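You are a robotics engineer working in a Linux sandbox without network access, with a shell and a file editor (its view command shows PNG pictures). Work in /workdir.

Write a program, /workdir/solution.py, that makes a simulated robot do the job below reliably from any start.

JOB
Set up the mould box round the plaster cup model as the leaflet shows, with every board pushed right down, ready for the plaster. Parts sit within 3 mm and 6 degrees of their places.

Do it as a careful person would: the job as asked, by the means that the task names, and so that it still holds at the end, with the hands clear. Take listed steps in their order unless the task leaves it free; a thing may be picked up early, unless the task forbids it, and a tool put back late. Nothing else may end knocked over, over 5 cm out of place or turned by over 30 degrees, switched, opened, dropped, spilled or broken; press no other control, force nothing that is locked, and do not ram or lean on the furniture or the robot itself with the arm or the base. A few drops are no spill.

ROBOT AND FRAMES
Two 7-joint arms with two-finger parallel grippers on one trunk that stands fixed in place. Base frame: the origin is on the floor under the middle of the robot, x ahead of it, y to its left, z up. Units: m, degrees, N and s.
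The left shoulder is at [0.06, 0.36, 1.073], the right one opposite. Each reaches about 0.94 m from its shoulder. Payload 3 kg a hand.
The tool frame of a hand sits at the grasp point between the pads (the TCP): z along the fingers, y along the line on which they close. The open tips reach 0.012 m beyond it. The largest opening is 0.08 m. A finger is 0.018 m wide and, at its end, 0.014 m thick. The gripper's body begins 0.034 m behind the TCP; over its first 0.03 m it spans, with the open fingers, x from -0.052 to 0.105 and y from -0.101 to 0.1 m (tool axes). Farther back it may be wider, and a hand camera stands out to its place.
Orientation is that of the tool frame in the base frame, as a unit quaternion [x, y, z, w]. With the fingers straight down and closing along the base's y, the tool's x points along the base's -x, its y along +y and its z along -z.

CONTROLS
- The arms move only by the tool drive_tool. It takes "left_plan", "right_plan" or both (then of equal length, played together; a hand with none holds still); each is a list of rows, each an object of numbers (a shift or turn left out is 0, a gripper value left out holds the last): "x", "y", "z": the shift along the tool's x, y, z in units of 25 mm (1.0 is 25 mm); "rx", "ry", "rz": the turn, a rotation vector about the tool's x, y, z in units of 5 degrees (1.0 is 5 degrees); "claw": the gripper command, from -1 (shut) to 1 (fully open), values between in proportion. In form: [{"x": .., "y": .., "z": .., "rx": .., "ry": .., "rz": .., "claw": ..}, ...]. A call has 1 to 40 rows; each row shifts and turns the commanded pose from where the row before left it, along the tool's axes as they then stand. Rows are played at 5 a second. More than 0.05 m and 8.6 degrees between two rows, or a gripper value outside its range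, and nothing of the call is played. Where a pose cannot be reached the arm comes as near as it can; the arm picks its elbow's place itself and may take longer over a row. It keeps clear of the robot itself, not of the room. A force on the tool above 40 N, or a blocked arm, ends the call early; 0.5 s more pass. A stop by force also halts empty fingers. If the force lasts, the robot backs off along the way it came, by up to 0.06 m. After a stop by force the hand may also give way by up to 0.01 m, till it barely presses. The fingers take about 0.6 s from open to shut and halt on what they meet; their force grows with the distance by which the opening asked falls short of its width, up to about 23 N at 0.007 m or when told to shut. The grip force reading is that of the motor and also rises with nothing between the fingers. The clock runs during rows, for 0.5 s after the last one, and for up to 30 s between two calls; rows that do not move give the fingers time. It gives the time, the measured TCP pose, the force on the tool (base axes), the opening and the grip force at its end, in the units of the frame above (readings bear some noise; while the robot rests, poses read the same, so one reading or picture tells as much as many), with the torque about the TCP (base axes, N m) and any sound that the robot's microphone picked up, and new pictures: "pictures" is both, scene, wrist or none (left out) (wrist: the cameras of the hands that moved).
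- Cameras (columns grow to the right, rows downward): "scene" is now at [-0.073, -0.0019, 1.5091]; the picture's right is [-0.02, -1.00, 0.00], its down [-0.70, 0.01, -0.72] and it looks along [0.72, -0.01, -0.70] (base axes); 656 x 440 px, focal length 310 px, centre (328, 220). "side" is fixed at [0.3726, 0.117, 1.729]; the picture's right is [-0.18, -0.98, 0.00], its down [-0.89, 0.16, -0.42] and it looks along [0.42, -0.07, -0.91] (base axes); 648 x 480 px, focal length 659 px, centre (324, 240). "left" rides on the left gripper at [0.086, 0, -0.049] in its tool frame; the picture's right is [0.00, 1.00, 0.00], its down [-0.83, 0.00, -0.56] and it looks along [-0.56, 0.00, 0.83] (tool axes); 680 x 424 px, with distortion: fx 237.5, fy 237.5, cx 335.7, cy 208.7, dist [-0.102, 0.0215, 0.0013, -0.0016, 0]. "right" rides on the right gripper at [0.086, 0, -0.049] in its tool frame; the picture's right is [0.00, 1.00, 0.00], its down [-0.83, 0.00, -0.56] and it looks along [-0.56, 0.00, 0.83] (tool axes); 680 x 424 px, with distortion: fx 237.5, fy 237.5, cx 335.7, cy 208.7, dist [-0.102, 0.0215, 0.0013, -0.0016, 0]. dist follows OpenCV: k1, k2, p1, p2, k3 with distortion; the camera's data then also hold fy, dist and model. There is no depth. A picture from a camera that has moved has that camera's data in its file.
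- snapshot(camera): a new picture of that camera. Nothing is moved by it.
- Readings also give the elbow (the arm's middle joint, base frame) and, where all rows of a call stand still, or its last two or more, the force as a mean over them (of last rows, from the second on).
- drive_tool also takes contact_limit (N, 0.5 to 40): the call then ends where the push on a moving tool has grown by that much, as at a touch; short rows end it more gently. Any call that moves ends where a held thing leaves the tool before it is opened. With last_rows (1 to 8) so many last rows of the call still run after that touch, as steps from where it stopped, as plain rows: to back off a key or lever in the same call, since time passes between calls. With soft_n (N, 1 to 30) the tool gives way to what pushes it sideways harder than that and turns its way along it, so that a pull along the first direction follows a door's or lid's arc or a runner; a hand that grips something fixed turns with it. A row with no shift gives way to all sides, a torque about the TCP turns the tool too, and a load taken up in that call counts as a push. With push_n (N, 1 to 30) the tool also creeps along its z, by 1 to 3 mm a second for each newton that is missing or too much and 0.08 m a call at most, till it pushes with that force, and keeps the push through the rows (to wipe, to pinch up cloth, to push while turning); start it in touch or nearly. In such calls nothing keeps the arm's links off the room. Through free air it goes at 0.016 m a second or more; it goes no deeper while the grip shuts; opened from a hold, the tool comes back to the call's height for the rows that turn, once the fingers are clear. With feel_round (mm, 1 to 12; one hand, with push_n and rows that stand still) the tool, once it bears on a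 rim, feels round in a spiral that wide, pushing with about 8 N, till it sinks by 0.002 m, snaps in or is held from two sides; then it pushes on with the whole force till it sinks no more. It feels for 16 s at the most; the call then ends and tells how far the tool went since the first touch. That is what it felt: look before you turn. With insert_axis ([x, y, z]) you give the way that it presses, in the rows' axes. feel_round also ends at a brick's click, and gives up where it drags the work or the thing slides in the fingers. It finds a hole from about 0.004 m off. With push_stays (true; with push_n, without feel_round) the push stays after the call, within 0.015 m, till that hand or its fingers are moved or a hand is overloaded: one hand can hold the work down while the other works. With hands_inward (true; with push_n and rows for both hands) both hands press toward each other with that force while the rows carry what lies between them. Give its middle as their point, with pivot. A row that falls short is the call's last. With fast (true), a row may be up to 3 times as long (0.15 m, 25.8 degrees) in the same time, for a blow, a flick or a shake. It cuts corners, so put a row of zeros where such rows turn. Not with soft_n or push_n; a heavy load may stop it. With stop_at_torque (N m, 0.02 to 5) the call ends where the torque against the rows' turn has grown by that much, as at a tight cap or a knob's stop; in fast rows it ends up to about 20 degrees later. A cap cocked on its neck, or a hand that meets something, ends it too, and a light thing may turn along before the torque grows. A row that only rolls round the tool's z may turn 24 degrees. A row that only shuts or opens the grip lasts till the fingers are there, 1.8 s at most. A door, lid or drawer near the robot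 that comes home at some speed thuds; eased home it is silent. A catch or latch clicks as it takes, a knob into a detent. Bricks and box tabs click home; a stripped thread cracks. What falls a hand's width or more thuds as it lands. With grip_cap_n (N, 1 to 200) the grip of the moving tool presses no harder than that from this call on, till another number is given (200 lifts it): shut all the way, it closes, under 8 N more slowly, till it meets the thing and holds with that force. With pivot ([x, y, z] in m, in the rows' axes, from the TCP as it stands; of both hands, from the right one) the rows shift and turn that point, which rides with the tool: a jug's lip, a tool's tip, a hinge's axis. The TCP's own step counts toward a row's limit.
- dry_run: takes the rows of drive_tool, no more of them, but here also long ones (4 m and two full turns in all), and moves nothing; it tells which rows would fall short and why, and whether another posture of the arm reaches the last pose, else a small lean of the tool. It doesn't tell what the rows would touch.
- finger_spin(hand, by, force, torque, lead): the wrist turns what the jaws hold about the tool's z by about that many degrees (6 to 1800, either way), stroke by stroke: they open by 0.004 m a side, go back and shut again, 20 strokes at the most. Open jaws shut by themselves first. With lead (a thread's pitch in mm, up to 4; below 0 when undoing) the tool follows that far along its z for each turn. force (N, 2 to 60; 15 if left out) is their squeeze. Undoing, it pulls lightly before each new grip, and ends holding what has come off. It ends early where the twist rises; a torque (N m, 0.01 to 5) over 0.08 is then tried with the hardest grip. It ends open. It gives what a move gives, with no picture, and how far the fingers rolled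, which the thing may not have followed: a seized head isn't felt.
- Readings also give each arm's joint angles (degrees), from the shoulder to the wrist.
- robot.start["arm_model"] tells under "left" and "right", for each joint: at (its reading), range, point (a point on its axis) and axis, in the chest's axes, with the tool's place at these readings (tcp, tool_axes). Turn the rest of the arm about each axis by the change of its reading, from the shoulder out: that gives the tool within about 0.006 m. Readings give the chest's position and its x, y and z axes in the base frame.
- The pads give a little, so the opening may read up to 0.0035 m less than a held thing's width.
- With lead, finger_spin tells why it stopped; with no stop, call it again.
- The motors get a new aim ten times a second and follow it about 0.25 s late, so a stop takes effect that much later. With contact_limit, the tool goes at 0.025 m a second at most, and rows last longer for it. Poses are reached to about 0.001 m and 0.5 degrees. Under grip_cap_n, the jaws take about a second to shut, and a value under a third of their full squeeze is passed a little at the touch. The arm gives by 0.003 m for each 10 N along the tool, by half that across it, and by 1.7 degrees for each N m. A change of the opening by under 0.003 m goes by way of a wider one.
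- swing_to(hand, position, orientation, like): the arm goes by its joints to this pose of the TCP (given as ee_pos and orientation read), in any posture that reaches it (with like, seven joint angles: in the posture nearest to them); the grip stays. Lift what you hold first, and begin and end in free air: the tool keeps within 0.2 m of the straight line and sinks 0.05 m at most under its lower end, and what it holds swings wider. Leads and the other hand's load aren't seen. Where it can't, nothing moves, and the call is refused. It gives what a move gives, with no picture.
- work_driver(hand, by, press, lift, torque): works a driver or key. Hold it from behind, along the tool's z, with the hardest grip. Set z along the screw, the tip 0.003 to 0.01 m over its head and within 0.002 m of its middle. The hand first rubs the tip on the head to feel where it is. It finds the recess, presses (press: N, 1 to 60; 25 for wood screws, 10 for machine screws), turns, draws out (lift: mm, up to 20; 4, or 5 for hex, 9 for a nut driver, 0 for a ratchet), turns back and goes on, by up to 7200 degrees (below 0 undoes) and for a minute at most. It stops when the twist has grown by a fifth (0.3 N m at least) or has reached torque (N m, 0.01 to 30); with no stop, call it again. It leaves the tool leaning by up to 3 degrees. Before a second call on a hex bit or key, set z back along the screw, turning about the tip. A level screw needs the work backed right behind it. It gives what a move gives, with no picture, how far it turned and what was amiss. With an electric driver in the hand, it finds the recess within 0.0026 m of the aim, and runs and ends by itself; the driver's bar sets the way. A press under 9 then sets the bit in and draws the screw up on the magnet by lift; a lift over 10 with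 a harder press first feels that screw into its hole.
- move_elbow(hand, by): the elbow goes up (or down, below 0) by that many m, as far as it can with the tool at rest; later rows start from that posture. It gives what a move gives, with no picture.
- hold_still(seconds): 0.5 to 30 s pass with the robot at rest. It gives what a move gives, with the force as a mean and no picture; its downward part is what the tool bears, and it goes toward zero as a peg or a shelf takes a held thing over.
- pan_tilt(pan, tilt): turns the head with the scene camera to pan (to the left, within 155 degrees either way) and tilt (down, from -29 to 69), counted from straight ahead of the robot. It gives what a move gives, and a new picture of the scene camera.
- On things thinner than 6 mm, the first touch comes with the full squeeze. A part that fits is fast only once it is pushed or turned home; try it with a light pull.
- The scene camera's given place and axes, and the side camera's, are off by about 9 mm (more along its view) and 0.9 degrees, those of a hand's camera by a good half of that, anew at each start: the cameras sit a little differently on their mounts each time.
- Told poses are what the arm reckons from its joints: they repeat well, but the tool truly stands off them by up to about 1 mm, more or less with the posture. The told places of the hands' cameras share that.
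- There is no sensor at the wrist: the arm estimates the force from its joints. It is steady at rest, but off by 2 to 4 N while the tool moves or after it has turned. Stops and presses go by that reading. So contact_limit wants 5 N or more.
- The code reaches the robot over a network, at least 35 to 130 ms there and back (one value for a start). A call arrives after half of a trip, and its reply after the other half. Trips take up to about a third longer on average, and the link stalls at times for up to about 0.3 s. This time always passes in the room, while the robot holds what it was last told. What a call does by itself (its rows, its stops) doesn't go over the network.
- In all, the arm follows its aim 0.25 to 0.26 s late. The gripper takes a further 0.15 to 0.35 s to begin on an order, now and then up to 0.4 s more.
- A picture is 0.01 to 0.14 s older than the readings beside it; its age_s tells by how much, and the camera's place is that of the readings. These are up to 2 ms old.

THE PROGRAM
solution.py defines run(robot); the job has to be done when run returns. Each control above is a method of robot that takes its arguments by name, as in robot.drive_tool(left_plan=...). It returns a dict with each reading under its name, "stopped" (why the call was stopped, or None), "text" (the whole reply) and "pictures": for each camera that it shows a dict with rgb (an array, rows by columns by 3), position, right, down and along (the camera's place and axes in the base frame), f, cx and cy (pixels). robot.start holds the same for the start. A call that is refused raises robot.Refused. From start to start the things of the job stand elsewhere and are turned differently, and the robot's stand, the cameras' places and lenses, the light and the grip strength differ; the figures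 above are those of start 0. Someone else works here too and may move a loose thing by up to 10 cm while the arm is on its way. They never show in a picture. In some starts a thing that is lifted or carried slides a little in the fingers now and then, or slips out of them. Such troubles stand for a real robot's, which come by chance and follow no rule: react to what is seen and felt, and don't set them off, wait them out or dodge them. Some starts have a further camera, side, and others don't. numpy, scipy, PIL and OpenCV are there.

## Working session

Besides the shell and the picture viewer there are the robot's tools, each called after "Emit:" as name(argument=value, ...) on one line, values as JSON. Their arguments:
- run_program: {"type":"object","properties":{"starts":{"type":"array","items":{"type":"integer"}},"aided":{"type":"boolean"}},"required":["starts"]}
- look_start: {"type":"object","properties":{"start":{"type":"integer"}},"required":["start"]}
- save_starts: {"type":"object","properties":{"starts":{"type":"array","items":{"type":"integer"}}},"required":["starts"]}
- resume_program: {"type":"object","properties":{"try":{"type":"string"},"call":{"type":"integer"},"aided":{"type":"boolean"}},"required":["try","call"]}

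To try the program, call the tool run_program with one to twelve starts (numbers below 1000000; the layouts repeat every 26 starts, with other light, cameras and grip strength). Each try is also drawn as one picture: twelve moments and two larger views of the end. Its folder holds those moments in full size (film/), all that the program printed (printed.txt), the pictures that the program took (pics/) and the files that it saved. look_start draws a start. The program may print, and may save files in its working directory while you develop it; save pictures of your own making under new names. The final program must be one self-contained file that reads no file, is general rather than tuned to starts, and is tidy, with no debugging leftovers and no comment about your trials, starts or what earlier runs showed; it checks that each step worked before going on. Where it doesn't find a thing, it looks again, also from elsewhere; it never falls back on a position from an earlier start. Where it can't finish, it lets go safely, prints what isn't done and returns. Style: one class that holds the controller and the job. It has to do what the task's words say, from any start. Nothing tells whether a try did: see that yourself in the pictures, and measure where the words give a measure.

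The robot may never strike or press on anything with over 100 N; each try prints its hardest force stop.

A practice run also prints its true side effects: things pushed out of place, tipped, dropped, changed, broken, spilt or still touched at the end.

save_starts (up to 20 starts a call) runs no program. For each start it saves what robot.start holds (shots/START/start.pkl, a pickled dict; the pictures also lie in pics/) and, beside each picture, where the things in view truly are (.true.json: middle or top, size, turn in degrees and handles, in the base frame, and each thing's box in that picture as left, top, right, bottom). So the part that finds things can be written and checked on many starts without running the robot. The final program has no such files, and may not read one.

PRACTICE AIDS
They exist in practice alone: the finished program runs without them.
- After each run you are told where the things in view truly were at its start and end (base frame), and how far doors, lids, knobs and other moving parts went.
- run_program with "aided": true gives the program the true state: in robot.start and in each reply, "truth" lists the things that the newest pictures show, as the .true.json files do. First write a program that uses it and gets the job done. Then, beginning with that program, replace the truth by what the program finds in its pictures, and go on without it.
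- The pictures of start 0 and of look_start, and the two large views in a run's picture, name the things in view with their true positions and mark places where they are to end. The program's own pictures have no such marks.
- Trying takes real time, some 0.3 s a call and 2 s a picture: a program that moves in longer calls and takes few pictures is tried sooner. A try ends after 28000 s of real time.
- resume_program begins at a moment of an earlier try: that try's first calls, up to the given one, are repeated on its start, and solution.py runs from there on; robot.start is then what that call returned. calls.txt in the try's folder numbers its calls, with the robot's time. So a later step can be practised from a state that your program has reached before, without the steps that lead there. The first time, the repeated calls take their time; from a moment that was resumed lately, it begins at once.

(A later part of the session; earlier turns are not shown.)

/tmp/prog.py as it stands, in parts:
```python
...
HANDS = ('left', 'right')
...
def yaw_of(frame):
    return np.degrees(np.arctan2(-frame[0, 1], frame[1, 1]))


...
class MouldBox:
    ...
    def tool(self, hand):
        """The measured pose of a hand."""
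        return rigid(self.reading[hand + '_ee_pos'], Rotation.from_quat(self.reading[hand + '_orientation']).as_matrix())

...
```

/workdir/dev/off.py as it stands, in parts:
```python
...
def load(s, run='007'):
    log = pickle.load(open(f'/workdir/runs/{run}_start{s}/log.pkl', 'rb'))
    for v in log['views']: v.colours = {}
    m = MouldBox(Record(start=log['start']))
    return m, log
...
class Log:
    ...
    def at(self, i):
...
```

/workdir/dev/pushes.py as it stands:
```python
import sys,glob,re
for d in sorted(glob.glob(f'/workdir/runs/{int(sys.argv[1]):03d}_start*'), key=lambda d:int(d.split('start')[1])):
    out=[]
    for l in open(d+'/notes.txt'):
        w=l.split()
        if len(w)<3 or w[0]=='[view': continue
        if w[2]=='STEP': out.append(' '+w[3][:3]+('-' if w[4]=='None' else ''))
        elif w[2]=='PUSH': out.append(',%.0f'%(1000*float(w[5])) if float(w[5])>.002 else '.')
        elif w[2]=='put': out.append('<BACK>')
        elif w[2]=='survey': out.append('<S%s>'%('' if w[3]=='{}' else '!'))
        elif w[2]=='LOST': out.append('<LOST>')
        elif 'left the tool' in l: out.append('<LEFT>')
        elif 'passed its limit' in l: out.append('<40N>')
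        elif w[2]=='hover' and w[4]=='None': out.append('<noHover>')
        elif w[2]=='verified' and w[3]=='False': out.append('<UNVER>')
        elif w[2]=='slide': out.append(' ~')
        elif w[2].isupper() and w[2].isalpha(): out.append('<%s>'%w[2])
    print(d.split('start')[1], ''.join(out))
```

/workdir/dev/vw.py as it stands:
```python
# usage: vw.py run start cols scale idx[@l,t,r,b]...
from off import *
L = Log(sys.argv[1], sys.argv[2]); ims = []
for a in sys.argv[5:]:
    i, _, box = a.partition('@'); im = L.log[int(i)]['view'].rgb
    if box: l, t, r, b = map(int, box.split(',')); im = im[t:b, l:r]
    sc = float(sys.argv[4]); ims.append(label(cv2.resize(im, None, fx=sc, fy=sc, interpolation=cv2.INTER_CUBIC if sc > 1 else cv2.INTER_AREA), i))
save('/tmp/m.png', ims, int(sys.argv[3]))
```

View /workdir/start0/pics/000_side.png

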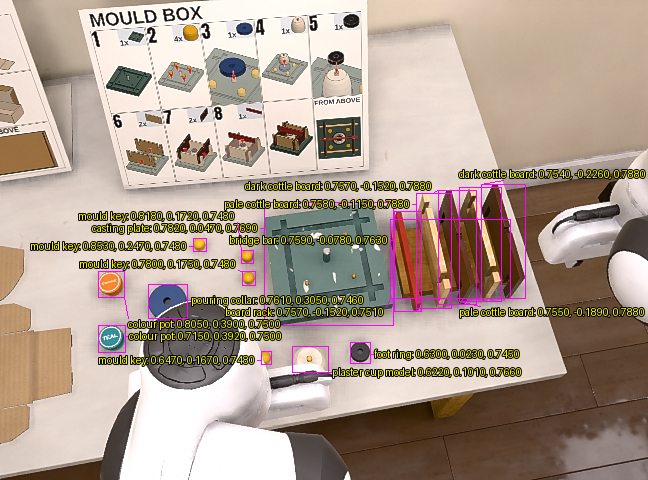

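```bash
cd /workdir && python dev/pushes.py 9; grep -v '\[view' runs/009_start104/notes.txt | cut -c1-230 | sed -n 1,400p | awk 'NR>95'
```

```text
104 <S> ~ key,5. key. key. key. col,32. cup. rin. ~ pal. pal. dar,4,3. dar,3,5,3,2,5,4,8,7,8,6,6<BACK><S> dar. bar.
105 <S> ~ key. key,5,6,5,6,6. key. key. col,31. cup<BACK><S> cup<BACK><S> cup<BACK><S> cup<BACK><S> cup<BACK><S>
106 <S> ~ key,6,5,5. key. key. key. col. cup. ~ rin. ~ pal. pal. dar. dar,36,36,36. bar.
107 <S> ~ key,5. key. key. key. col<LEFT><S> col. cup. rin. ~ pal. pal. dar,3,3,4,4. dar. bar.
108 <S> ~ key. key. key. key. col. cup. ~ rin. ~ pal. pal. dar,35,36,36,36,36,37,38,36,36,10,9. dar,36,28<BACK><S> dar. bar.
109 <S> ~ ~ key,4<BACK><S> key. key,5,5,6. key,6,6,7. key. col. cup. rin. ~ pal. pal. dar,5,6,5,4. dar,4,4,6,4,5,6,6,5,5,4,7<BACK><S> dar,5,6,8,5,6,8<BACK><S> dar,4,5,6. bar.
110 <S> ~ key<BACK><S> key,5<BACK><S> key,5<BACK><S> key. key. key. key. col. cup. rin. ~ pal,3,3,4,3,3,4,3. pal. dar. dar. bar.
111 <S> ~ key,5,5,7,5,6. key. key. key. col. cup. rin. ~ pal,4. pal. dar,3. dar,40,4,4,4,4,4,3,4,3,3,5,3,4. bar.
112 <S> ~ key,6,5,6. key,4,5,5. key. key. col. cup<BACK><S> cup<BACK><S> cup<BACK><S> cup<BACK><S> cup. rin. ~ pal. pal. dar,4,4,8. dar. bar.
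113 <S> ~ key,5. key. key. key. col. cup. ~ rin. ~ pal. pal. dar. dar,40. bar,4,4,4,5,4,4,4,5,5,4,5.
114 <S> ~ key. key. key,6. key. col. cup. rin. ~ pal,3,2,3. pal,6,6,6,6,6,7,5,8,5. dar<LEFT><S> dar<noHover><S> dar<noHover><S> dar<noHover><S> dar<noHover><S>
115 <S> ~ key. key. key. key. col. cup<noHover><S> cup. rin. ~ pal. pal. dar,3,4,3,3,4,3,3. dar. bar<LEFT><S!><S!><40N><S!><S!><S!><40N><S!><S!><S!><S!><S!><S!><S!><S!><S!><S!>
 180  246.0 hover ring [0.0004 0.0002 0.    ]
 182  248.3 hover ring [-0.0001 -0.      0.    ]
 184  252.7 grasp ring False [-0.0001 -0.0003 -0.0001] 0.0284
 185  252.7 taken [0.0009 0.0002] 0.9355
 188  258.0 held [0.0009 0.0001] 0.9677 0.0284
 188  258.0 plate True [ 0.0003 -0.0001 -0.0001] -0.0593
 190  259.3 held [0.0009 0.0001] 0.9677 0.0284
 190  259.3 plate True [-0.0001 -0.0004 -0.0001] 0.1457
 192  262.3 PUSH 0 False 0.0001 before [ 0.0002 -0.0003 -0.    ] [ 0.101  -0.1404 -0.0194] after [-0.0006  0.0002] [-1.8 -0.6  7.1]
 193  262.3 held [0.0003 0.0001] 1.0000 0.0284
 197  266.7 in place ring [ 0.0005 -0.0003] 0.9630 26 1.0
 197  266.7 verified True
 197  266.7 slide cup top [-0.084 -0.012  0.   ] ('left', 0.0008408304049921813)
 202  275.5 grasp cup top False [-0.     -0.0001  0.0003] 0.0491
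 203  278.1 slid [10.1  2.1  3.9]
 207  282.1 STEP pale ('right', 2.0906456778496962, ([-0.   ,  0.   ,  0.079]), 7.016709298534876e-15)
 211  293.0 hover pale [ 0.     -0.0002  0.    ]
 214  298.4 grasp pale False [-0.0005  0.0006  0.0003] 0.0086
 215  298.4 taken [-0.0004 -0.      0.0001  0.0073 -0.0037  0.0016] 0.9650
 218  304.3 held [-0.0006  0.     -0.0002  0.0056 -0.0082  0.0019] 0.8881 0.0086
 218  304.3 plate True [ 0.0005 -0.0003 -0.    ] 0.1471
 220  306.1 held [-0.      0.0001 -0.0001 -0.0005 -0.0015  0.0011] 0.9510 0.0086
 220  306.1 plate True [-0.0002 -0.0001  0.0001] -0.0244
 224  311.1 PUSH 0 False 0.0019 before [ 0.0001 -0.0001 -0.0004] [0.2002 0.0329 0.1968] after [ 0.     -0.0009] [ 0.8 -0.9  9.6]
 225  311.1 held [ 0.0001 -0.      0.0001  0.0001  0.0151 -0.0013] 0.9343 0.0086
 231  319.4 pressed 0.0002 [-2.9 -0.7 10.7]
 235  323.1 in place pale [-0.     -0.0001] 0.9758 161 1.0
 235  323.1 verified True
 235  323.1 STEP pale ('right', 2.056449490724805, ([-0.   ,  0.   ,  0.079]), 7.016709298534876e-15)
 237  327.9 hover pale [-0.0001  0.      0.    ]
 240  333.3 grasp pale False [ 0.0002 -0.0004  0.    ] 0.0086
 241  333.3 taken [-0.0001  0.      0.0002 -0.0053 -0.0013  0.0009] 0.9645
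 244  339.7 held [-0.0002  0.0001  0.0002 -0.0048 -0.0018  0.0012] 0.9078 0.0086
 244  339.7 plate True [0.0003 0.0007 0.0003] 0.0772
 246  341.5 held [ 0.     -0.      0.     -0.0004  0.0002  0.0001] 0.9504 0.0086
 246  341.5 plate True [-0.     -0.0004  0.0001] 0.0654
 248  344.6 PUSH 0 False 0.0001 before [-0.0004  0.      0.    ] [-0.11   -0.0192  0.2538] after [-0.0002  0.0001] [-0.5 -4.8  7.2]
 249  344.6 held [-0.     -0.     -0.0001  0.0054  0.0019  0.0005] 0.9407 0.0086
 255  353.2 pressed 0.0001 [-0.4 -2.7 12.8]
 259  356.9 in place pale [-0.     -0.0004] 0.9641 161 1.0
 259  356.9 verified True
 259  356.9 STEP dark ('right', 0.4085508008135501, ([-0.018,  0.   ,  0.079]), 7.016709298534876e-15)
 261  361.7 hover dark [-0.0002 -0.0001  0.    ]
 264  367.3 grasp dark False [-0.      0.0001 -0.0005] 0.0086
 265  367.3 taken [ 0.0001  0.0001 -0.0001  0.005  -0.0053 -0.001 ] 0.8974
 268  372.9 held [ 0.0002 -0.     -0.0002 -0.0003 -0.006   0.0012] 0.9402 0.0086
 268  372.9 plate True [ 0.0004 -0.0007 -0.    ] -0.2074
 270  374.3 held [ 0.0002 -0.     -0.0001  0.0002 -0.0024 -0.0001] 0.9402 0.0086
 270  374.3 plate True [0.0003 0.     0.0001] 0.0413
 273  383.6 PUSH 0 False 0.0035 before [-0.0002  0.0005 -0.0003] [ 0.2368 -0.0933 -0.0058] after [ 0.0007 -0.0005] [-1.8 -2.3 13.7]
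 275  385.2 held [-0.0002 -0.      0.0003  0.0026 -0.0079  0.0021] 0.8655 0.0086
 275  385.2 plate True [-0.0007 -0.0001  0.0004] 0.1661
 277  388.1 PUSH 1 False 0.0031 before [0.0001 0.0003 0.0005] [-0.0237  0.2489 -0.074 ] after [ 0.0004 -0.0001] [-1.3 -1.2 12.4]
 279  389.7 held [ 0.0008 -0.0001 -0.0006 -0.0076 -0.0372 -0.0017] 0.8348 0.0086
 279  389.7 plate False [0. 0. 0.] 0.0000
 283  395.0 PUSH 2 False 0.0004 before [ 0.      0.0005 -0.0006] [-0.1583  0.0896 -0.0823] after [ 0.001  -0.0007] [-4.1 -2.7  5.5]
 284  395.0 held [-0.0001  0.      0.0003 -0.0012  0.0024 -0.0021] 0.7685 0.0086
 290  403.3 pressed 0.0016 [-4.4 -1.8 13.7]
 294  406.9 in place dark [-0.0009 -0.    ] 0.8500 102 1.0
 294  406.9 verified True
 294  406.9 STEP dark ('right', 0.3970993285785576, ([0.018, 0.   , 0.079]), 7.016709298534876e-15)
 296  411.6 hover dark [-0.0001 -0.0002  0.    ]
 300  417.9 grasp dark False [ 0.0003  0.0003 -0.0001] 0.0086
 301  417.9 taken [ 0.0001 -0.     -0.0002  0.0002 -0.0058  0.0044] 0.9872
 304  422.6 held [ 0.     -0.     -0.0001  0.     -0.0045  0.0038] 0.9605 0.0086
 304  422.6 plate True [-0.0002  0.0009  0.0001] 0.0744
 306  424.0 held [ 0.0004 -0.     -0.0003  0.0001  0.0007 -0.0006] 0.9868 0.0086
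 306  424.0 plate True [-0.     -0.0005  0.0001] -0.0329
 310  434.3 PUSH 0 False 0.0027 before [-0.0001  0.0004  0.0003] [-0.119   0.108   0.0774] after [-0.0014 -0.0003] [ 1.9 -3.8 10.8]
 312  435.9 held [-0.0021  0.0001  0.0014 -0.001   0.0112 -0.0032] 0.8462 0.0086
 312  435.9 plate True [-0.0001 -0.0002 -0.0002] -0.0641
 315  439.8   ! drive_tool stopped in row 5 (right hand): the force on the tool changed by as much as was asked; the 
 315  439.8 PUSH 1 True 0.0051 before [0.0006 0.0003 0.0005] [-0.0677 -0.0748  0.0798] after [-0.0001 -0.0004] [-2.7 -1.7  1.5]
 317  441.1 held [ 0.0001  0.     -0.0001 -0.0007  0.012   0.0001] 0.8421 0.0086
 317  441.1 plate True [0.0002 0.0001 0.0002] 0.1285
 321  446.0 PUSH 2 False 0.0027 before [ 0.0005 -0.0004  0.0004] [ 0.2009  0.0404 -0.1414] after [-0.0006 -0.0003] [-9.  -3.2 13.6]
 323  447.6 held [-0.0014  0.0001  0.0017 -0.0012  0.0213  0.0009] 0.8205 0.0086
 323  447.6 plate False [0. 0. 0.] 0.0000
 327  453.0 PUSH 3 False 0.0024 before [-0.0006 -0.0002 -0.0001] [ 0.1509  0.1959 -0.1889] after [ 0.001  -0.0007] [-4.9 -2.1 12.8]
 329  454.5 held [ 0.0001 -0.0001 -0.001   0.0004  0.0196 -0.0042] 0.8816 0.0086
 329  454.5 plate True [-0.0002 -0.0001  0.0001] -0.1520
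 333  459.3   ! drive_tool stopped in row 5 (right hand): the force on the tool changed by as much as was asked; the 
 333  459.3 PUSH 4 True 0.0053 before [-0.0002  0.0002  0.0001] [0.1224 0.2157 0.018 ] after [-0.0006  0.0007] [-2.  -0.7  0.4]
 335  460.6 held [ 0.0001  0.     -0.      0.0002  0.0377  0.0023] 0.8421 0.0088
 335  460.6 plate False [0. 0. 0.] 0.0000
 338  465.3 PUSH 5 False 0.0044 before [ 0.0001 -0.0003 -0.0001] [ 0.0972  0.0043 -0.1097] after [ 0.0004 -0.0007] [-9.   0.1 14. ]
 340  466.8 held [-0.0016  0.      0.0016  0.0005 -0.0114  0.0018] 0.8205 0.0088
 340  466.8 plate False [0. 0. 0.] 0.0000
 345  473.5   ! drive_tool stopped in row 5 (right hand): the force on the tool changed by as much as was asked; the 
 345  473.5 PUSH 6 True 0.0082 before [-0.      0.0006 -0.0002] [ 0.067  -0.1419 -0.1001] after [-0.0005  0.0006] [-0.3 -2.1  0.2]
 347  474.8 held [-0.001   0.0001  0.0011  0.0004  0.0237  0.0015] 0.7500 0.0088
 347  474.8 plate False [0. 0. 0.] 0.0000
 352  482.0   ! drive_tool stopped in row 7 (right hand): the force on the tool changed by as much as was asked; the 
 352  482.0 PUSH 7 True 0.0069 before [ 0.0001 -0.0004 -0.0001] [ 0.2644 -0.0154 -0.0571] after [-0.0002 -0.0012] [-1.5  1.3  0.4]
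 354  483.3 held [ 0.0002  0.     -0.0004 -0.0003  0.0073  0.0018] 0.7195 0.0088
 354  483.3 plate True [ 0.0006 -0.0001  0.0008] 0.1264
 360  490.2   ! drive_tool stopped in row 6 (right hand): the force on the tool changed by as much as was asked; the 
 360  490.2 PUSH 8 True 0.0083 before [-0.0001 -0.0005 -0.0005] [-0.1589  0.1492 -0.4004] after [ 0.0005 -0.0015] [-2.5  0.   0.6]
 362  491.6 held [ 0.0002 -0.     -0.0003 -0.      0.0367 -0.0002] 0.6795 0.0088
 362  491.6 plate False [0. 0. 0.] 0.0000
 365  496.4   ! drive_tool stopped in row 6 (right hand): the force on the tool changed by as much as was asked; the 
 365  496.4 PUSH 9 True 0.0056 before [-0.0003  0.0005  0.0006] [ 0.0553 -0.0037 -0.1452] after [0.0001 0.0004] [-2.6  0.4  1.7]
 367  497.8 held [ 0.0015 -0.     -0.0015  0.0002  0.0249 -0.0024] 0.7500 0.0088
 367  497.8 plate False [0. 0. 0.] 0.0000
 370  502.4   ! drive_tool stopped in row 6 (right hand): the force on the tool changed by as much as was asked; the 
 370  502.4 PUSH 10 True 0.0057 before [ 0.0003 -0.0004 -0.0002] [-0.3212  0.1794  0.1942] after [ 0.0004 -0.0002] [-1.3  0.7 -0.2]
 372  503.8 held [-0.0041 -0.      0.0029  0.0004  0.0043 -0.0013] 0.5930 0.0088
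 375  510.9   ! drive_tool stopped in row 14 (right hand): the force on the tool changed by as much as was asked; the
 375  510.9 put back [-0.0006 -0.0002 -0.009 ]
 391  525.8 survey {} [0.6703 0.0458]
 391  525.8 STEP dark ('right', 0.39738047562076906, ([0.018, 0.   , 0.079]), 7.016709298534876e-15)
 393  533.8 hover dark [-0.0004 -0.      0.    ]
 396  539.0 grasp dark False [-0.0003  0.0002 -0.0001] 0.0086
 397  539.0 taken [ 0.      0.     -0.0005  0.0002 -0.0079 -0.0009] 0.9737
 400  543.6 held [-0.0002  0.     -0.0002  0.     -0.0046 -0.    ] 0.9868 0.0086
 400  543.6 plate True [ 0.0004  0.0007 -0.0002] -0.1108
 402  545.1 held [ 0.0004 -0.     -0.0003  0.0001  0.0017 -0.0001] 1.0000 0.0086
 402  545.1 plate True [-0.0001 -0.0003  0.0001] 0.0112
 404  553.5 PUSH 0 False -0.0005 before [-0.0002  0.0002  0.0001] [-0.1256 -0.1697  0.1177] after [-0.0001 -0.0005] [-1.7  0.2  7.1]
 405  553.5 held [-0.0021  0.0001  0.0016 -0.0008 -0.0019 -0.0008] 0.9254 0.0086
 411  562.8 pressed 0.0000 [-5.4  0.2 14.7]
 415  566.5 in place dark [-0.0004 -0.0001] 0.8506 74 1.0
 415  566.5 verified True
 415  566.5 STEP bar ('right', 1.1716282278082069, ([0.036 , 0.    , 0.0315]), 7.016709298534876e-15)
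 417  569.8 hover bar [ 0.0104 -0.0003  0.    ]
 420  575.0 grasp bar False [ 0.0006 -0.0001  0.    ] 0.0086
 421  575.0 taken [-0.0062 -0.     -0.0013 -0.      0.0122 -0.0028] 1.0000
 424  581.1 held [-0.0066  0.     -0.0007 -0.0001  0.024  -0.0018] 1.0000 0.0086
 424  581.1 plate True [ 0.0003  0.     -0.0002] -0.1585
 426  582.5 held [-0.0036  0.      0.0008 -0.     -0.013   0.0006] 1.0000 0.0086
 426  582.5 plate True [-0.0003  0.0001  0.0001] -0.0380
 428  586.1 PUSH 0 False -0.0002 before [ 0.0004 -0.0006  0.0002] [-0.0008 -0.0794  0.2563] after [ 0.0003 -0.0011] [-0.8 -0.3  3.3]
 429  586.1 held [-0.003   0.      0.0009 -0.0001 -0.0024  0.0026] 1.0000 0.0086
 435  594.6 pressed -0.0003 [-1.7 -3.4 12.3]
 439  598.4 in place bar [-0.0003  0.    ] 1.0000 75 1.0
 439  598.4 verified True
```

```bash
cd /workdir && grep -n '!' runs/009_start115/notes.txt | grep -v 'contact' | cut -c1-250 | tail -20; cat dev/t18.py; cat dev/t13.py
```

```text
58:  81  125.1   ! drive_tool stopped in row 8 (left hand): the force on the tool changed by as much as was asked; the c
255: 319  444.5   ! drive_tool stopped in row 5 (right hand): the force on the tool changed by as much as was asked; the 
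292: 367  512.3   ! drive_tool stopped in row 7 (right hand): the held thing left the tool; the commanded pose is now the
309: 399  549.3   ! drive_tool stopped in row 5 (left hand): the force on the tool passed its limit at 51 N (the readings
328: 436  592.6   ! drive_tool stopped in row 5 (left hand): the force on the tool passed its limit at 44 N (the readings
from off import *
import re
run=sys.argv[1]; kinds=sys.argv[2].split(',')
rows=[]
for d in sorted(glob.glob(f'/workdir/runs/{int(run):03d}_start*')):
    s=d.split('start')[1]; L=Log(run,s); vi=None
    for l in open(d+'/notes.txt'):
        w=l.split()
        if w[0]=='[view': vi=int(w[1]); continue
        if w[2]=='STEP': kind=w[3]; step=l
        if w[2]=='PUSH' and w[3]=='0' and kind in kinds:
            e=L.log[vi]; m,v=L.at(vi); m.note=lambda *a:None
            g0=L.log[vi-2]['state']['load'].grip
            st=L.log[vi+1]['state']; ld=st['load']; plate=st['plate']
            H=BOARD[kind][0]/2 if kind in BOARD else {'key':.008,'collar':.006,'cup':.026,'ring':.005}[kind]
            out=[]
            tp=[t for t in e['truth'] if t['name']=='casting plate'][0]['centre']
            for g in (ld.grip,g0):
                fr=v.tool@inverse(g); c=apply(fr,(0,0,H))
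                t=min((t for t in e['truth'] if t['name']==NAME[kind]),key=lambda t:np.linalg.norm(t['centre']-c))
                out.append(fr[:3,:3].T@(t['centre']-c)*1e3)
            pe=fr[:3,:3].T@np.r_[tp[:2]-plate[:2,3],0]*1e3
            pitch=np.degrees(np.arcsin((inverse(ld.grip)[:3,:3].T@inverse(g0)[:3,:3])[0,2]))
            print(s,kind,'along %3.0f'%(g0[0,3]*1e3),'used',out[0].round(1),'hover',out[1].round(1),'plate',pe[:2].round(1),'rel %.1f %.1f'%tuple((out[0]-pe)[:2]),'pitch %.1f'%pitch,'| %.0f'%(1e3*float(w[5])))
            rows.append(np.r_[out[0],out[1],pe[:2],(out[0]-pe)[:2],(out[1]-pe)[:2]])
print(np.mean(rows,0).round(2),np.std(rows,0).round(2))
import sys,glob,re
import numpy as np
kinds=sys.argv[2].split(',')
num=lambda s:[float(x) for x in re.findall(r'-?\d+\.\d*(?:e-?\d+)?',s)]
for d in sorted(glob.glob(f'/workdir/runs/{int(sys.argv[1]):03d}_start*')):
    cur=None
    for l in open(d+'/notes.txt'):
        w=l.split()
        if len(w)<3 or w[0]=='[view': continue
        rest=' '.join(w[3:])
        if w[2]=='STEP':
            if cur: print(cur)
            cur=f"{d[-3:]} {w[3]} {w[4][2]} tilt {num(rest)[-1]:4.0f}" if w[3] in kinds and w[4]!='None' else None; first=True
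        if not cur: continue
        if w[2]=='hover' and w[4]!='None': hv=num(rest)
        if w[2]=='taken': n=num(rest); cur+=f" hov2 {hv[0]*1e3:4.1f} {hv[1]*1e3:4.1f} taken {n[0]*1e3:4.1f} {n[1]*1e3:4.1f}"
        if w[2]=='held': h=num(rest)
        if w[2]=='PUSH':
            if first: cur+=f" held {h[0]*1e3:4.1f} {h[1]*1e3:4.1f} |"; first=False
            cur+=' %.1f'%(1e3*float(w[5]))
    if cur: print(cur)
```

```bash
cd /workdir/dev && python t18.py 9 dark,pale,bar 2>&1 | cut -c1-200
```

```text
104 pale along   0 used [ 0.8 -0.2  0.4] hover [0.5 0.1 0.2] plate [-0.1 -0.2] rel 0.9 -0.0 pitch 0.6 | 2
104 pale along  -0 used [0.6 0.5 0.2] hover [0.5 0.4 0.5] plate [-0.1  0.3] rel 0.7 0.2 pitch 0.1 | 0
104 dark along -18 used [-0.8 -0.1 -0.1] hover [ 0.  -0.1 -0.3] plate [-0.7  0.1] rel -0.1 -0.1 pitch 0.5 | 4
104 dark along  18 used [-0.7  0.2  0.4] hover [-0.1  0.1 -0.1] plate [-0.2 -0.6] rel -0.5 0.8 pitch 0.2 | 3
104 dark along  18 used [-1.3  0.4  0.3] hover [-1.   0.4 -0.3] plate [-0.6  0.7] rel -0.7 -0.3 pitch 0.2 | -0
104 bar along  35 used [-0.5 -0.2 -0.1] hover [-10.8  -0.1   0.5] plate [0.4 0.1] rel -0.9 -0.3 pitch -0.6 | -0
106 pale along   0 used [0.2 0.4 0.2] hover [0.3 0.3 0.1] plate [-0.1 -0.2] rel 0.3 0.6 pitch 0.4 | 2
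106 pale along -18 used [-0.2  0.2 -0.1] hover [-0.2  0.2  0.1] plate [-0.9 -0.6] rel 0.7 0.7 pitch 0.3 | -0
106 dark along -18 used [-1.9  0.3  1.8] hover [-0.5 -0.1  0.3] plate [-0.1 -0.2] rel -1.8 0.5 pitch -2.0 | -1
106 dark along -17 used [-1.6  0.   1. ] hover [-0.9 -0.1 -0.2] plate [ 0.3 -0.8] rel -1.9 0.8 pitch -1.2 | 36
106 bar along  -1 used [-0.1  0.5 -0.5] hover [-0.3  0.4  0.3] plate [-0.8 -0.2] rel 0.7 0.7 pitch -0.4 | -0
107 pale along   0 used [-0.  -0.7  0. ] hover [ 0.2 -0.6  0.1] plate [-0.2 -1.1] rel 0.2 0.3 pitch 0.3 | 2
107 pale along  -0 used [ 0.6 -0.6 -0.2] hover [ 0.5 -0.3 -0. ] plate [-0.6 -0.4] rel 1.3 -0.3 pitch 0.4 | -0
107 dark along  18 used [-0.3  0.6  0.1] hover [-0.1  0.6 -0.2] plate [-0.5  0.9] rel 0.3 -0.3 pitch 0.4 | 3
107 dark along  18 used [-0.4 -0.4  0.2] hover [-0.3 -0.4  0.1] plate [ 0.2 -0.8] rel -0.6 0.4 pitch 0.1 | 2
107 bar along  69 used [-1.2  0.5 -0.4] hover [-0.1  0.7  0.5] plate [-0.1 -0.3] rel -1.0 0.8 pitch -0.5 | -1
108 pale along  -1 used [ 0.3 -0.5 -0.5] hover [ 0.2 -0.5  0.3] plate [ 0.  -0.6] rel 0.2 0.1 pitch 0.1 | 0
108 pale along  -1 used [ 0.5  0.  -0.7] hover [ 0.1 -0.1 -0.1] plate [-0.2  0.1] rel 0.7 -0.1 pitch 0.1 | -0
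108 dark along -18 used [-0.6 -0.3  0.4] hover [-0.2 -0.3  0.5] plate [ 0.2 -0.3] rel -0.8 -0.0 pitch 0.1 | 35
108 dark along -18 used [-0.8  0.5  0.2] hover [-0.   0.2  0.3] plate [ 0.4 -0. ] rel -1.2 0.5 pitch 0.7 | 36
108 dark along -17 used [-0.4  0.2 -0. ] hover [0.6 0.2 0.1] plate [-0.1 -0.3] rel -0.3 0.5 pitch 0.1 | -0
108 bar along   1 used [-0.5 -0.5  0.5] hover [-0.6 -0.2  0.4] plate [-0.2 -0.7] rel -0.3 0.3 pitch -2.5 | -1
109 pale along   0 used [ 0.1 -0.  -0.3] hover [ 0.   0.4 -0.4] plate [-0.1  0.2] rel 0.2 -0.2 pitch 0.1 | 0
109 pale along  -0 used [-0.3 -0.2 -0.3] hover [-0.1  0.  -0.3] plate [-0.1  0.7] rel -0.2 -0.9 pitch 0.1 | 0
109 dark along  18 used [ 0.6 -2.  -0. ] hover [ 0.2 -0.3 -0.3] plate [-0.9  0.3] rel 1.5 -2.2 pitch 0.3 | 5
109 dark along  18 used [-0.3 -2.   0.3] hover [-0.4 -0.6 -0.1] plate [ 0.5 -0.5] rel -0.8 -1.5 pitch 0.4 | 4
109 dark along  18 used [-0.4 -1.9  0. ] hover [ 0.1 -0.4 -0.3] plate [-0.2  0.1] rel -0.2 -2.0 pitch 0.3 | 5
109 dark along  18 used [-0.5 -1.7  0.4] hover [-1.1 -0.4  0. ] plate [-0.4  0. ] rel -0.1 -1.7 pitch 0.3 | 4
109 bar along  53 used [ 1.5 -0.8 -0.3] hover [ 0.6 -0.6  0.3] plate [0.5 0.1] rel 1.0 -0.9 pitch 0.1 | -0
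110 pale along  -0 used [ 0.3 -0.3 -0.7] hover [ 0.2 -0.1 -0.4] plate [-0.6 -0. ] rel 0.9 -0.2 pitch 0.4 | 3
110 pale along  -1 used [-0.1 -0.3 -0.7] hover [-0.2 -0.3 -0.4] plate [-0.4  0.3] rel 0.4 -0.5 pitch 0.3 | -0
110 dark along -18 used [-0.1 -0.4  0.1] hover [ 0.2 -0.2  0.1] plate [-0.6 -1.1] rel 0.5 0.6 pitch 0.1 | 1
110 dark along -18 used [-1.9 -0.7  0.2] hover [-1.3 -0.5  0. ] plate [-0.4 -1.3] rel -1.4 0.6 pitch 0.3 | -1
110 bar along  19 used [-0.4 -0.5 -0.9] hover [-0.2  0.1  0.1] plate [-1.  -0.1] rel 0.6 -0.4 pitch -0.7 | 0
111 pale along   0 used [ 0.2  0.  -0.7] hover [ 0.2  0.2 -0.4] plate [0.5 0.3] rel -0.3 -0.3 pitch 0.1 | 4
111 pale along   0 used [ 0.2  0.4 -0.3] hover [0.  0.4 0.2] plate [0.8 0.5] rel -0.6 -0.1 pitch -0.0 | 0
111 dark along  18 used [-0.1 -1.1 -0.3] hover [-0.2 -0.6 -0.2] plate [-0.2 -0.6] rel 0.1 -0.6 pitch 0.3 | 3
111 dark along -18 used [-1.6  0.8  0.4] hover [-0.6  0.8  0.1] plate [-1.1  0.1] rel -0.5 0.7 pitch 0.3 | 40
111 bar along  -0 used [ 0.9  0.2 -0.7] hover [-0.   0.4  0.1] plate [ 0.3 -0.2] rel 0.6 0.4 pitch -0.4 | 0
112 pale along   0 used [ 0.7  0.2 -0.5] hover [ 0.7  0.5 -0.4] plate [ 0.8 -0.4] rel -0.1 0.6 pitch 0.1 | 0
112 pale along  -0 used [ 0.7 -0.2 -0.5] hover [ 0.8  0.1 -0.3] plate [ 0.9 -0.3] rel -0.1 0.0 pitch 0.1 | 0
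112 dark along  18 used [-0.7  0.7  0.6] hover [-0.6  1.   0.4] plate [-0.5  0.4] rel -0.1 0.3 pitch 0.1 | 4
112 dark along  18 used [-0.1  0.4 -0.5] hover [-0.7  0.8 -0.1] plate [-0.7 -0. ] rel 0.6 0.4 pitch 0.4 | 0
112 bar along  53 used [-0.6 -0.6 -0.9] hover [ 0.4  0.1 -0.4] plate [ 1.  -0.5] rel -1.6 -0.0 pitch -0.3 | -1
113 pale along  -0 used [ 0.2 -0.3 -0.5] hover [ 0.2  0.2 -0.2] plate [0.1 0.8] rel 0.1 -1.1 pitch 0.1 | 0
113 pale along  -0 used [ 0.1 -0.4 -0.5] hover [-0.1 -0.1  0. ] plate [-0.2  0.7] rel 0.3 -1.2 pitch 0.2 | -0
113 dark along  18 used [-0.7 -0.5  0.4] hover [-0.5 -0.1  0.1] plate [-0.9 -0.8] rel 0.2 0.3 pitch 0.3 | -0
113 dark along  18 used [-1.7 -0.8  0.8] hover [-0.9 -0.4  0.3] plate [-0.4 -0.6] rel -1.3 -0.2 pitch 0.4 | 40
113 bar along  69 used [ 3.5  0.2 -0.5] hover [-0.3  0.3  0.5] plate [-0.  -0.6] rel 3.5 0.8 pitch 0.3 | 4
114 pale along   0 used [-0.5  0.3 -0.2] hover [-0.9  0.2  0.5] plate [ 0.1 -0.3] rel -0.5 0.5 pitch -0.2 | 3
114 pale along   1 used [-2.1 -0.5 -3.5] hover [-0.1 -0.2 -6.4] plate [-0.2  0.1] rel -1.8 -0.6 pitch 2.8 | 6
115 pale along   0 used [ 0.1  1.2 -0.4] hover [0.1 0.9 0.2] plate [1.1 1.3] rel -1.0 -0.1 pitch 0.1 | 0
115 pale along -18 used [ 0.1  0.4 -0.3] hover [ 0.1  0.2 -0.1] plate [0.6 1.4] rel -0.5 -1.0 pitch 0.2 | 1
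115 dark along -18 used [-2.   0.7  0.2] hover [-1.5  0.4  0.2] plate [-1.9  1.4] rel -0.1 -0.6 pitch 0.0 | 3
115 dark along -19 used [-1.4  0.3 -0.4] hover [-0.5 -0.1 -0.7] plate [-0.1  0.7] rel -1.3 -0.3 pitch 0.7 | -1
[-0.27 -0.16 -0.14 -0.34  0.05 -0.09 -0.15 -0.05 -0.12 -0.11 -0.19  0.1 ] [0.94 0.68 0.68 1.51 0.41 0.91 0.57 0.6  0.93 0.72 1.59 0.55]
```

```bash
cd /workdir/dev && cat t15.py t17.py; python t15.py 9 2>&1 | cut -c1-220 | head -70
```

```text
import sys,glob,re
import numpy as np
num=lambda s:[float(x) for x in re.findall(r'-?\d+\.\d*(?:e-?\d+)?',s)]
for d in sorted(glob.glob(f'/workdir/runs/{int(sys.argv[1]):03d}_start*')):
    out=d[-3:]
    for l in open(d+'/notes.txt'):
        w=l.split()
        if len(w)<3 or w[0]=='[view': continue
        rest=' '.join(w[3:])
        if w[2]=='STEP': kind=w[3]; out+=' | '+kind[:2]; pushed=False; cnt=0
        if w[2]=='taken': t=num(rest)
        if w[2]=='PUSH': pushed=True
        if w[2]=='held' and not pushed:
            h=num(rest)
            if len(h)==4: out+=' %.1f'%((h[0]-t[0])*1e3) if abs(h[0]-t[0])>.0006 else ''
            else:
                if cnt==0: h=list(np.array(h[:6])-t[:6])
                if max(abs(h[0]),abs(h[2]))>.0007 or abs(h[4])>.012: out+=' (%.1f %.1f %.1f°)'%(h[0]*1e3,h[2]*1e3,np.degrees(h[4]))
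            cnt+=1
    print(out)
from off import *
ims=[]
for a in sys.argv[2:]:
    s,i=a.split(':'); L=Log(sys.argv[1],s); m,v=L.at(int(i))
    if m.load is None:
        p=[q for q in m.loose if q.kind=='bar'][0]; fr=m.locate(v,p); kind='bar'; print(a,p.frame[:3,3],fr[:3,3],[t['centre'] for t in L.log[int(i)]['truth'] if t['name']==NAME[kind]])
    else: fr=m.fit_held(v).frame; kind=m.load.kind
    ims.append(label(overlay(m,v,kind,fr,sc=2,box=(270,0,410,424)),a))
save('/tmp/m.png',ims,6)
104 | ke | ke | ke | ke | co | cu | ri | pa | pa | da | da | da | ba (-3.6 0.8 -0.7°)
105 | ke | ke | ke | ke | co | cu -0.8 | cu -0.6 | cu | cu | cu -1.2
106 | ke | ke | ke | ke | co | cu | ri 0.7 0.7 | pa | pa | da | da | ba
107 | ke | ke | ke | ke | co | co | cu | ri | pa | pa | da | da | ba (1.9 -0.5 0.5°) (-1.1 0.3 -0.2°)
108 | ke | ke | ke | ke | co | cu | ri 0.6 0.6 | pa | pa | da (-1.3 0.6 0.3°) | da | da | ba (0.6 0.8 1.0°)
109 | ke | ke | ke | ke | ke | co | cu | ri | pa | pa | da | da | da | da | ba (3.2 -0.3 1.0°) (-0.9 0.2 -0.1°)
110 | ke 2.1 | ke 1.3 | ke 1.3 | ke 1.1 | ke | ke | ke | co | cu | ri | pa (-0.4 1.4 -0.3°) (0.3 -1.3 0.3°) | pa (0.2 -0.8 0.4°) | da | da (1.1 -0.5 -0.2°) | ba (0.7 0.5 0.9°)
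111 | ke | ke | ke | ke | co | cu | ri | pa | pa | da (-0.8 0.4 -0.0°) | da | ba
112 | ke | ke | ke | ke | co | cu | cu | cu -1.2 -1.2 | cu | cu -0.6 | ri | pa | pa | da | da (-1.0 0.8 -0.3°) | ba (3.2 -0.2 1.0°) (-1.5 -0.2 -1.1°)
113 | ke | ke | ke | ke -0.7 | co | cu -1.2 -1.2 | ri | pa | pa | da | da | ba (-1.3 0.1 0.1°) (-1.9 0.6 0.0°)
114 | ke | ke | ke | ke | co | cu -0.8 -0.8 | ri | pa | pa (-0.0 -3.0 -2.9°) | da | da | da | da | da
115 | ke | ke | ke | ke | co | cu | cu | ri | pa | pa | da | da (0.1 -0.1 -1.0°) | ba
```

```bash
cd /workdir && sed -n 286,332p runs/009_start115/notes.txt | cut -c1-160; sed -n 394,402p runs/009_start115/calls.txt | cut -c1-400; ls runs/009_start115 runs/009_start115/film
```

```text
 359  499.7 STEP bar ('right', 1.2050804645550117, ([0.0176, 0.    , 0.0329]), 9.999999999999995)
      [view 106 call 361]
 361  503.4 hover bar [ 0.002  -0.0005  0.    ]
 364  508.8 grasp bar False [ 0.0003  0.0002 -0.0003] 0.0084
      [view 107 call 365]
 365  508.8 taken [-0.0006 -0.0004  0.0004 -0.      0.0003  0.001 ] 1.0000
 367  512.3   ! drive_tool stopped in row 7 (right hand): the held thing left the tool; the commanded pose is now the
      [view 108 call 370]
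      [view 109 call 373]
      [view 110 call 375]
      [view 111 call 377]
      [view 112 call 379]
      [view 113 call 381]
 381  525.9 survey {'bar': 1} [0.6766 0.0318]
      [view 114 call 383]
      [view 115 call 385]
      [view 116 call 387]
      [view 117 call 389]
      [view 118 call 391]
 391  536.2 survey {'bar': 1} [0.6768 0.0315]
      [view 119 call 393]
      [view 120 call 396]
      [view 121 call 398]
 399  549.3   ! drive_tool stopped in row 5 (left hand): the force on the tool passed its limit at 51 N (the readings
      [view 122 call 400]
      [view 123 call 403]
 403  552.9 survey {'bar': 1} [0.6769 0.0315]
      [view 124 call 405]
      [view 125 call 408]
      [view 126 call 411]
      [view 127 call 413]
      [view 128 call 415]
 415  566.8 survey {'bar': 1} [0.6766 0.0317]
      [view 129 call 417]
      [view 130 call 419]
      [view 131 call 421]
      [view 132 call 423]
      [view 133 call 425]
 425  576.9 survey {'bar': 1} [0.6765 0.0314]
      [view 134 call 429]
      [view 135 call 431]
      [view 136 call 435]
 436  592.6   ! drive_tool stopped in row 5 (left hand): the force on the tool passed its limit at 44 N (the readings
      [view 137 call 437]
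      [view 138 call 440]
 440  596.2 survey {'bar': 1} [0.6767 0.0311]
      [view 139 call 442]
394 544.4 s drive_tool
395 545.4 s drive_tool
396 545.5 s snapshot
397 547.8 s drive_tool
398 547.9 s snapshot
399 549.3 s drive_tool
400 549.4 s snapshot
401 551.9 s drive_tool
402 552.9 s drive_tool
runs/009_start115:
calls.txt
film
film.png
log.pkl
notes.txt
pics
printed.txt
solution.py

runs/009_start115/film:
00_0s.png
01_30s.png
02_76s.png
03_100s.png
04_128s.png
05_180s.png
06_235s.png
07_328s.png
08_406s.png
09_503s.png
10_692s.png
11_736s.png
```

```bash
cd /workdir/dev && cat > /tmp/a.py <<'E'
from off import *
L=Log(9,115)
for i in (119,120,121,122,123,134,135,136,137,138):
    m,v=L.at(i); print(i,v.camera,v.tool[:3,3],round(yaw_of(v.tool)),{h:m.aim[h][:3,3] for h in HANDS}, m.shoulder['left'])
print(m.leaflet[:3,3], m.middle)
E
PYTHONPATH=. python /tmp/a.py; python vw.py 9 115 2 1 108 121 122 123
```

```text
Traceback (most recent call last):
  File "/tmp/a.py", line 1, in <module>
    from off import *
  File "/workdir/dev/off.py", line 4, in <module>
    from prog import *
  File "/tmp/prog.py", line 11, in <module>
    import cv2
ModuleNotFoundError: No module named 'cv2'
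```

View /tmp/m.png

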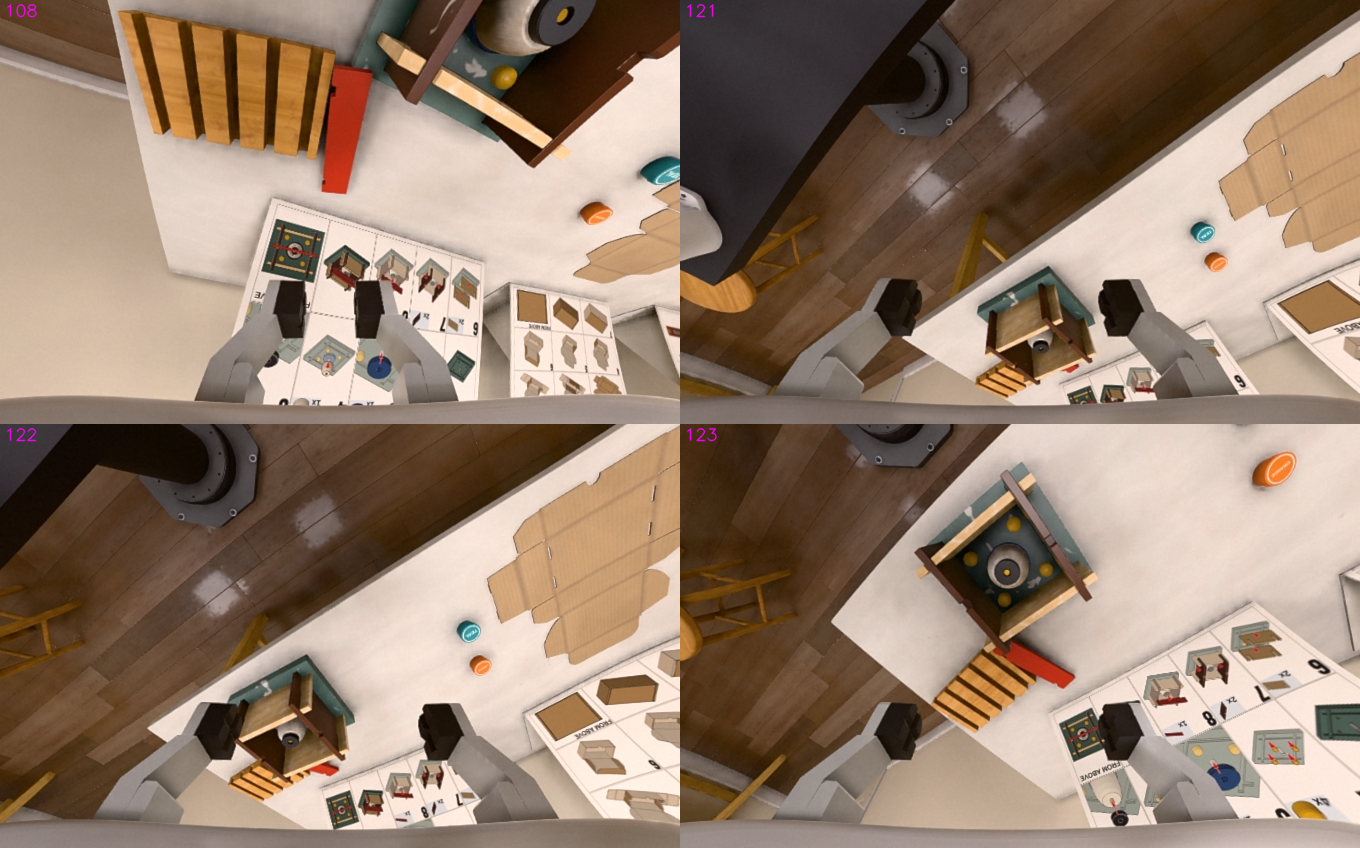

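```bash
cd /workdir/dev && cp /tmp/a.py a.py && python a.py; python - <<'E'
import pickle
d=pickle.load(open('/workdir/runs/009_start115/log.pkl','rb'))
for t in d['log'][108]['truth']: print(t)
E
```

```text
119 right [ 0.6405 -0.1924  1.0392] -40 {'left': array([0.4201, 0.3799, 1.07  ]), 'right': array([ 0.6407, -0.1915,  1.04  ])} [0.0601 0.3599 1.073 ]
120 right [ 0.385  -0.0561  1.0391] -40 {'left': array([0.4201, 0.3799, 1.07  ]), 'right': array([ 0.3857, -0.0565,  1.04  ])} [0.0601 0.3599 1.073 ]
121 right [0.3853 0.2136 1.0383] -40 {'left': array([0.4201, 0.3799, 1.07  ]), 'right': array([0.3857, 0.2135, 1.04  ])} [0.0601 0.3599 1.073 ]
122 right [0.4864 0.2303 1.0414] -34 {'left': array([0.4201, 0.3799, 1.07  ]), 'right': array([0.4864, 0.2303, 1.0414])} [0.0601 0.3599 1.073 ]
123 right [0.7006 0.027  1.04  ] -40 {'left': array([0.4201, 0.3799, 1.07  ]), 'right': array([0.7008, 0.0273, 1.04  ])} [0.0601 0.3599 1.073 ]
134 right [ 0.6408 -0.1915  1.0403] -40 {'left': array([0.4201, 0.3799, 1.07  ]), 'right': array([ 0.6407, -0.1915,  1.04  ])} [0.0601 0.3599 1.073 ]
135 right [ 0.3862 -0.0554  1.0415] -40 {'left': array([0.4201, 0.3799, 1.07  ]), 'right': array([ 0.3857, -0.0565,  1.04  ])} [0.0601 0.3599 1.073 ]
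136 right [0.3872 0.2129 1.0396] -40 {'left': array([0.4201, 0.3799, 1.07  ]), 'right': array([0.3857, 0.2135, 1.04  ])} [0.0601 0.3599 1.073 ]
137 right [0.5026 0.2339 1.0404] -34 {'left': array([0.4201, 0.3799, 1.07  ]), 'right': array([0.5026, 0.2339, 1.0404])} [0.0601 0.3599 1.073 ]
138 right [0.7008 0.0271 1.0394] -41 {'left': array([0.4201, 0.3799, 1.07  ]), 'right': array([0.7008, 0.0273, 1.04  ])} [0.0601 0.3599 1.073 ]
[0.9661 0.0512 0.74  ] [0.7907 0.0635 0.74  ]
{'name': 'casting plate', 'centre': [0.676, 0.033, 0.769], 'size': [0.18, 0.18, 0.058], 'yaw': -93.0, 'tilt': 0, 'foot_top_z': [0.74, 0.798]}
{'name': 'mould key', 'centre': [0.711, -0.006, 0.772], 'size': [0.019, 0.019, 0.016], 'yaw': -59.0, 'tilt': 0, 'foot_top_z': [0.764, 0.78]}
{'name': 'mould key', 'centre': [0.715, 0.068, 0.772], 'size': [0.019, 0.019, 0.016], 'yaw': -154.0, 'tilt': 0, 'foot_top_z': [0.764, 0.78]}
{'name': 'mould key', 'centre': [0.637, -0.003, 0.772], 'size': [0.019, 0.019, 0.016], 'yaw': -118.0, 'tilt': 0, 'foot_top_z': [0.764, 0.78]}
{'name': 'mould key', 'centre': [0.642, 0.072, 0.772], 'size': [0.019, 0.019, 0.016], 'yaw': -157.0, 'tilt': 0, 'foot_top_z': [0.764, 0.78]}
{'name': 'pouring collar', 'centre': [0.677, 0.032, 0.77], 'size': [0.059, 0.059, 0.012], 'yaw': -110.0, 'tilt': 0, 'foot_top_z': [0.764, 0.776]}
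{'name': 'plaster cup model', 'centre': [0.676, 0.033, 0.802], 'size': [0.054, 0.054, 0.052], 'yaw': -125.0, 'tilt': 0, 'foot_top_z': [0.776, 0.828]}
{'name': 'foot ring', 'centre': [0.676, 0.033, 0.826], 'size': [0.03, 0.03, 0.01], 'yaw': -156.0, 'tilt': 0, 'foot_top_z': [0.821, 0.831]}
{'name': 'pale cottle board', 'centre': [0.617, 0.036, 0.801], 'size': [0.16, 0.009, 0.085], 'yaw': 87.0, 'tilt': 0, 'foot_top_z': [0.759, 0.844]}
{'name': 'dark cottle board', 'centre': [0.673, -0.027, 0.801], 'size': [0.16, 0.009, 0.085], 'yaw': -3.0, 'tilt': 0, 'foot_top_z': [0.759, 0.844]}
{'name': 'pale cottle board', 'centre': [0.736, 0.03, 0.801], 'size': [0.16, 0.009, 0.085], 'yaw': 87.0, 'tilt': 0, 'foot_top_z': [0.759, 0.844]}
{'name': 'dark cottle board', 'centre': [0.679, 0.092, 0.801], 'size': [0.16, 0.009, 0.085], 'yaw': -3.0, 'tilt': 0, 'foot_top_z': [0.759, 0.844]}
{'name': 'bridge bar', 'centre': [0.838, -0.044, 0.757], 'size': [0.16, 0.009, 0.034], 'yaw': 13.0, 'tilt': 89, 'foot_top_z': [0.74, 0.774]}
{'name': 'board rack', 'centre': [0.823, -0.161, 0.751], 'size': [0.18, 0.11, 0.022], 'yaw': -82.0, 'tilt': 0, 'foot_top_z': [0.74, 0.762]}
{'name': 'mould box leaflet', 'centre': [1.065, 0.1, 0.873], 'size': [0.42, 0.193, 0.265], 'yaw': -94.0, 'tilt': 0, 'foot_top_z': [0.74, 1.005]}
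{'name': 'brown mailer right front ear', 'centre': [0.616, 0.547, 0.741], 'handles': [[0.619, 0.528, 0.741]], 'moves': 'turns', 'axis': [-1.0, 0.0, 0.0], 'pivot': [0.614, 0.572, 0.741], 'now': -0.0, 'shut_open': [90.0, 0.0]}
```

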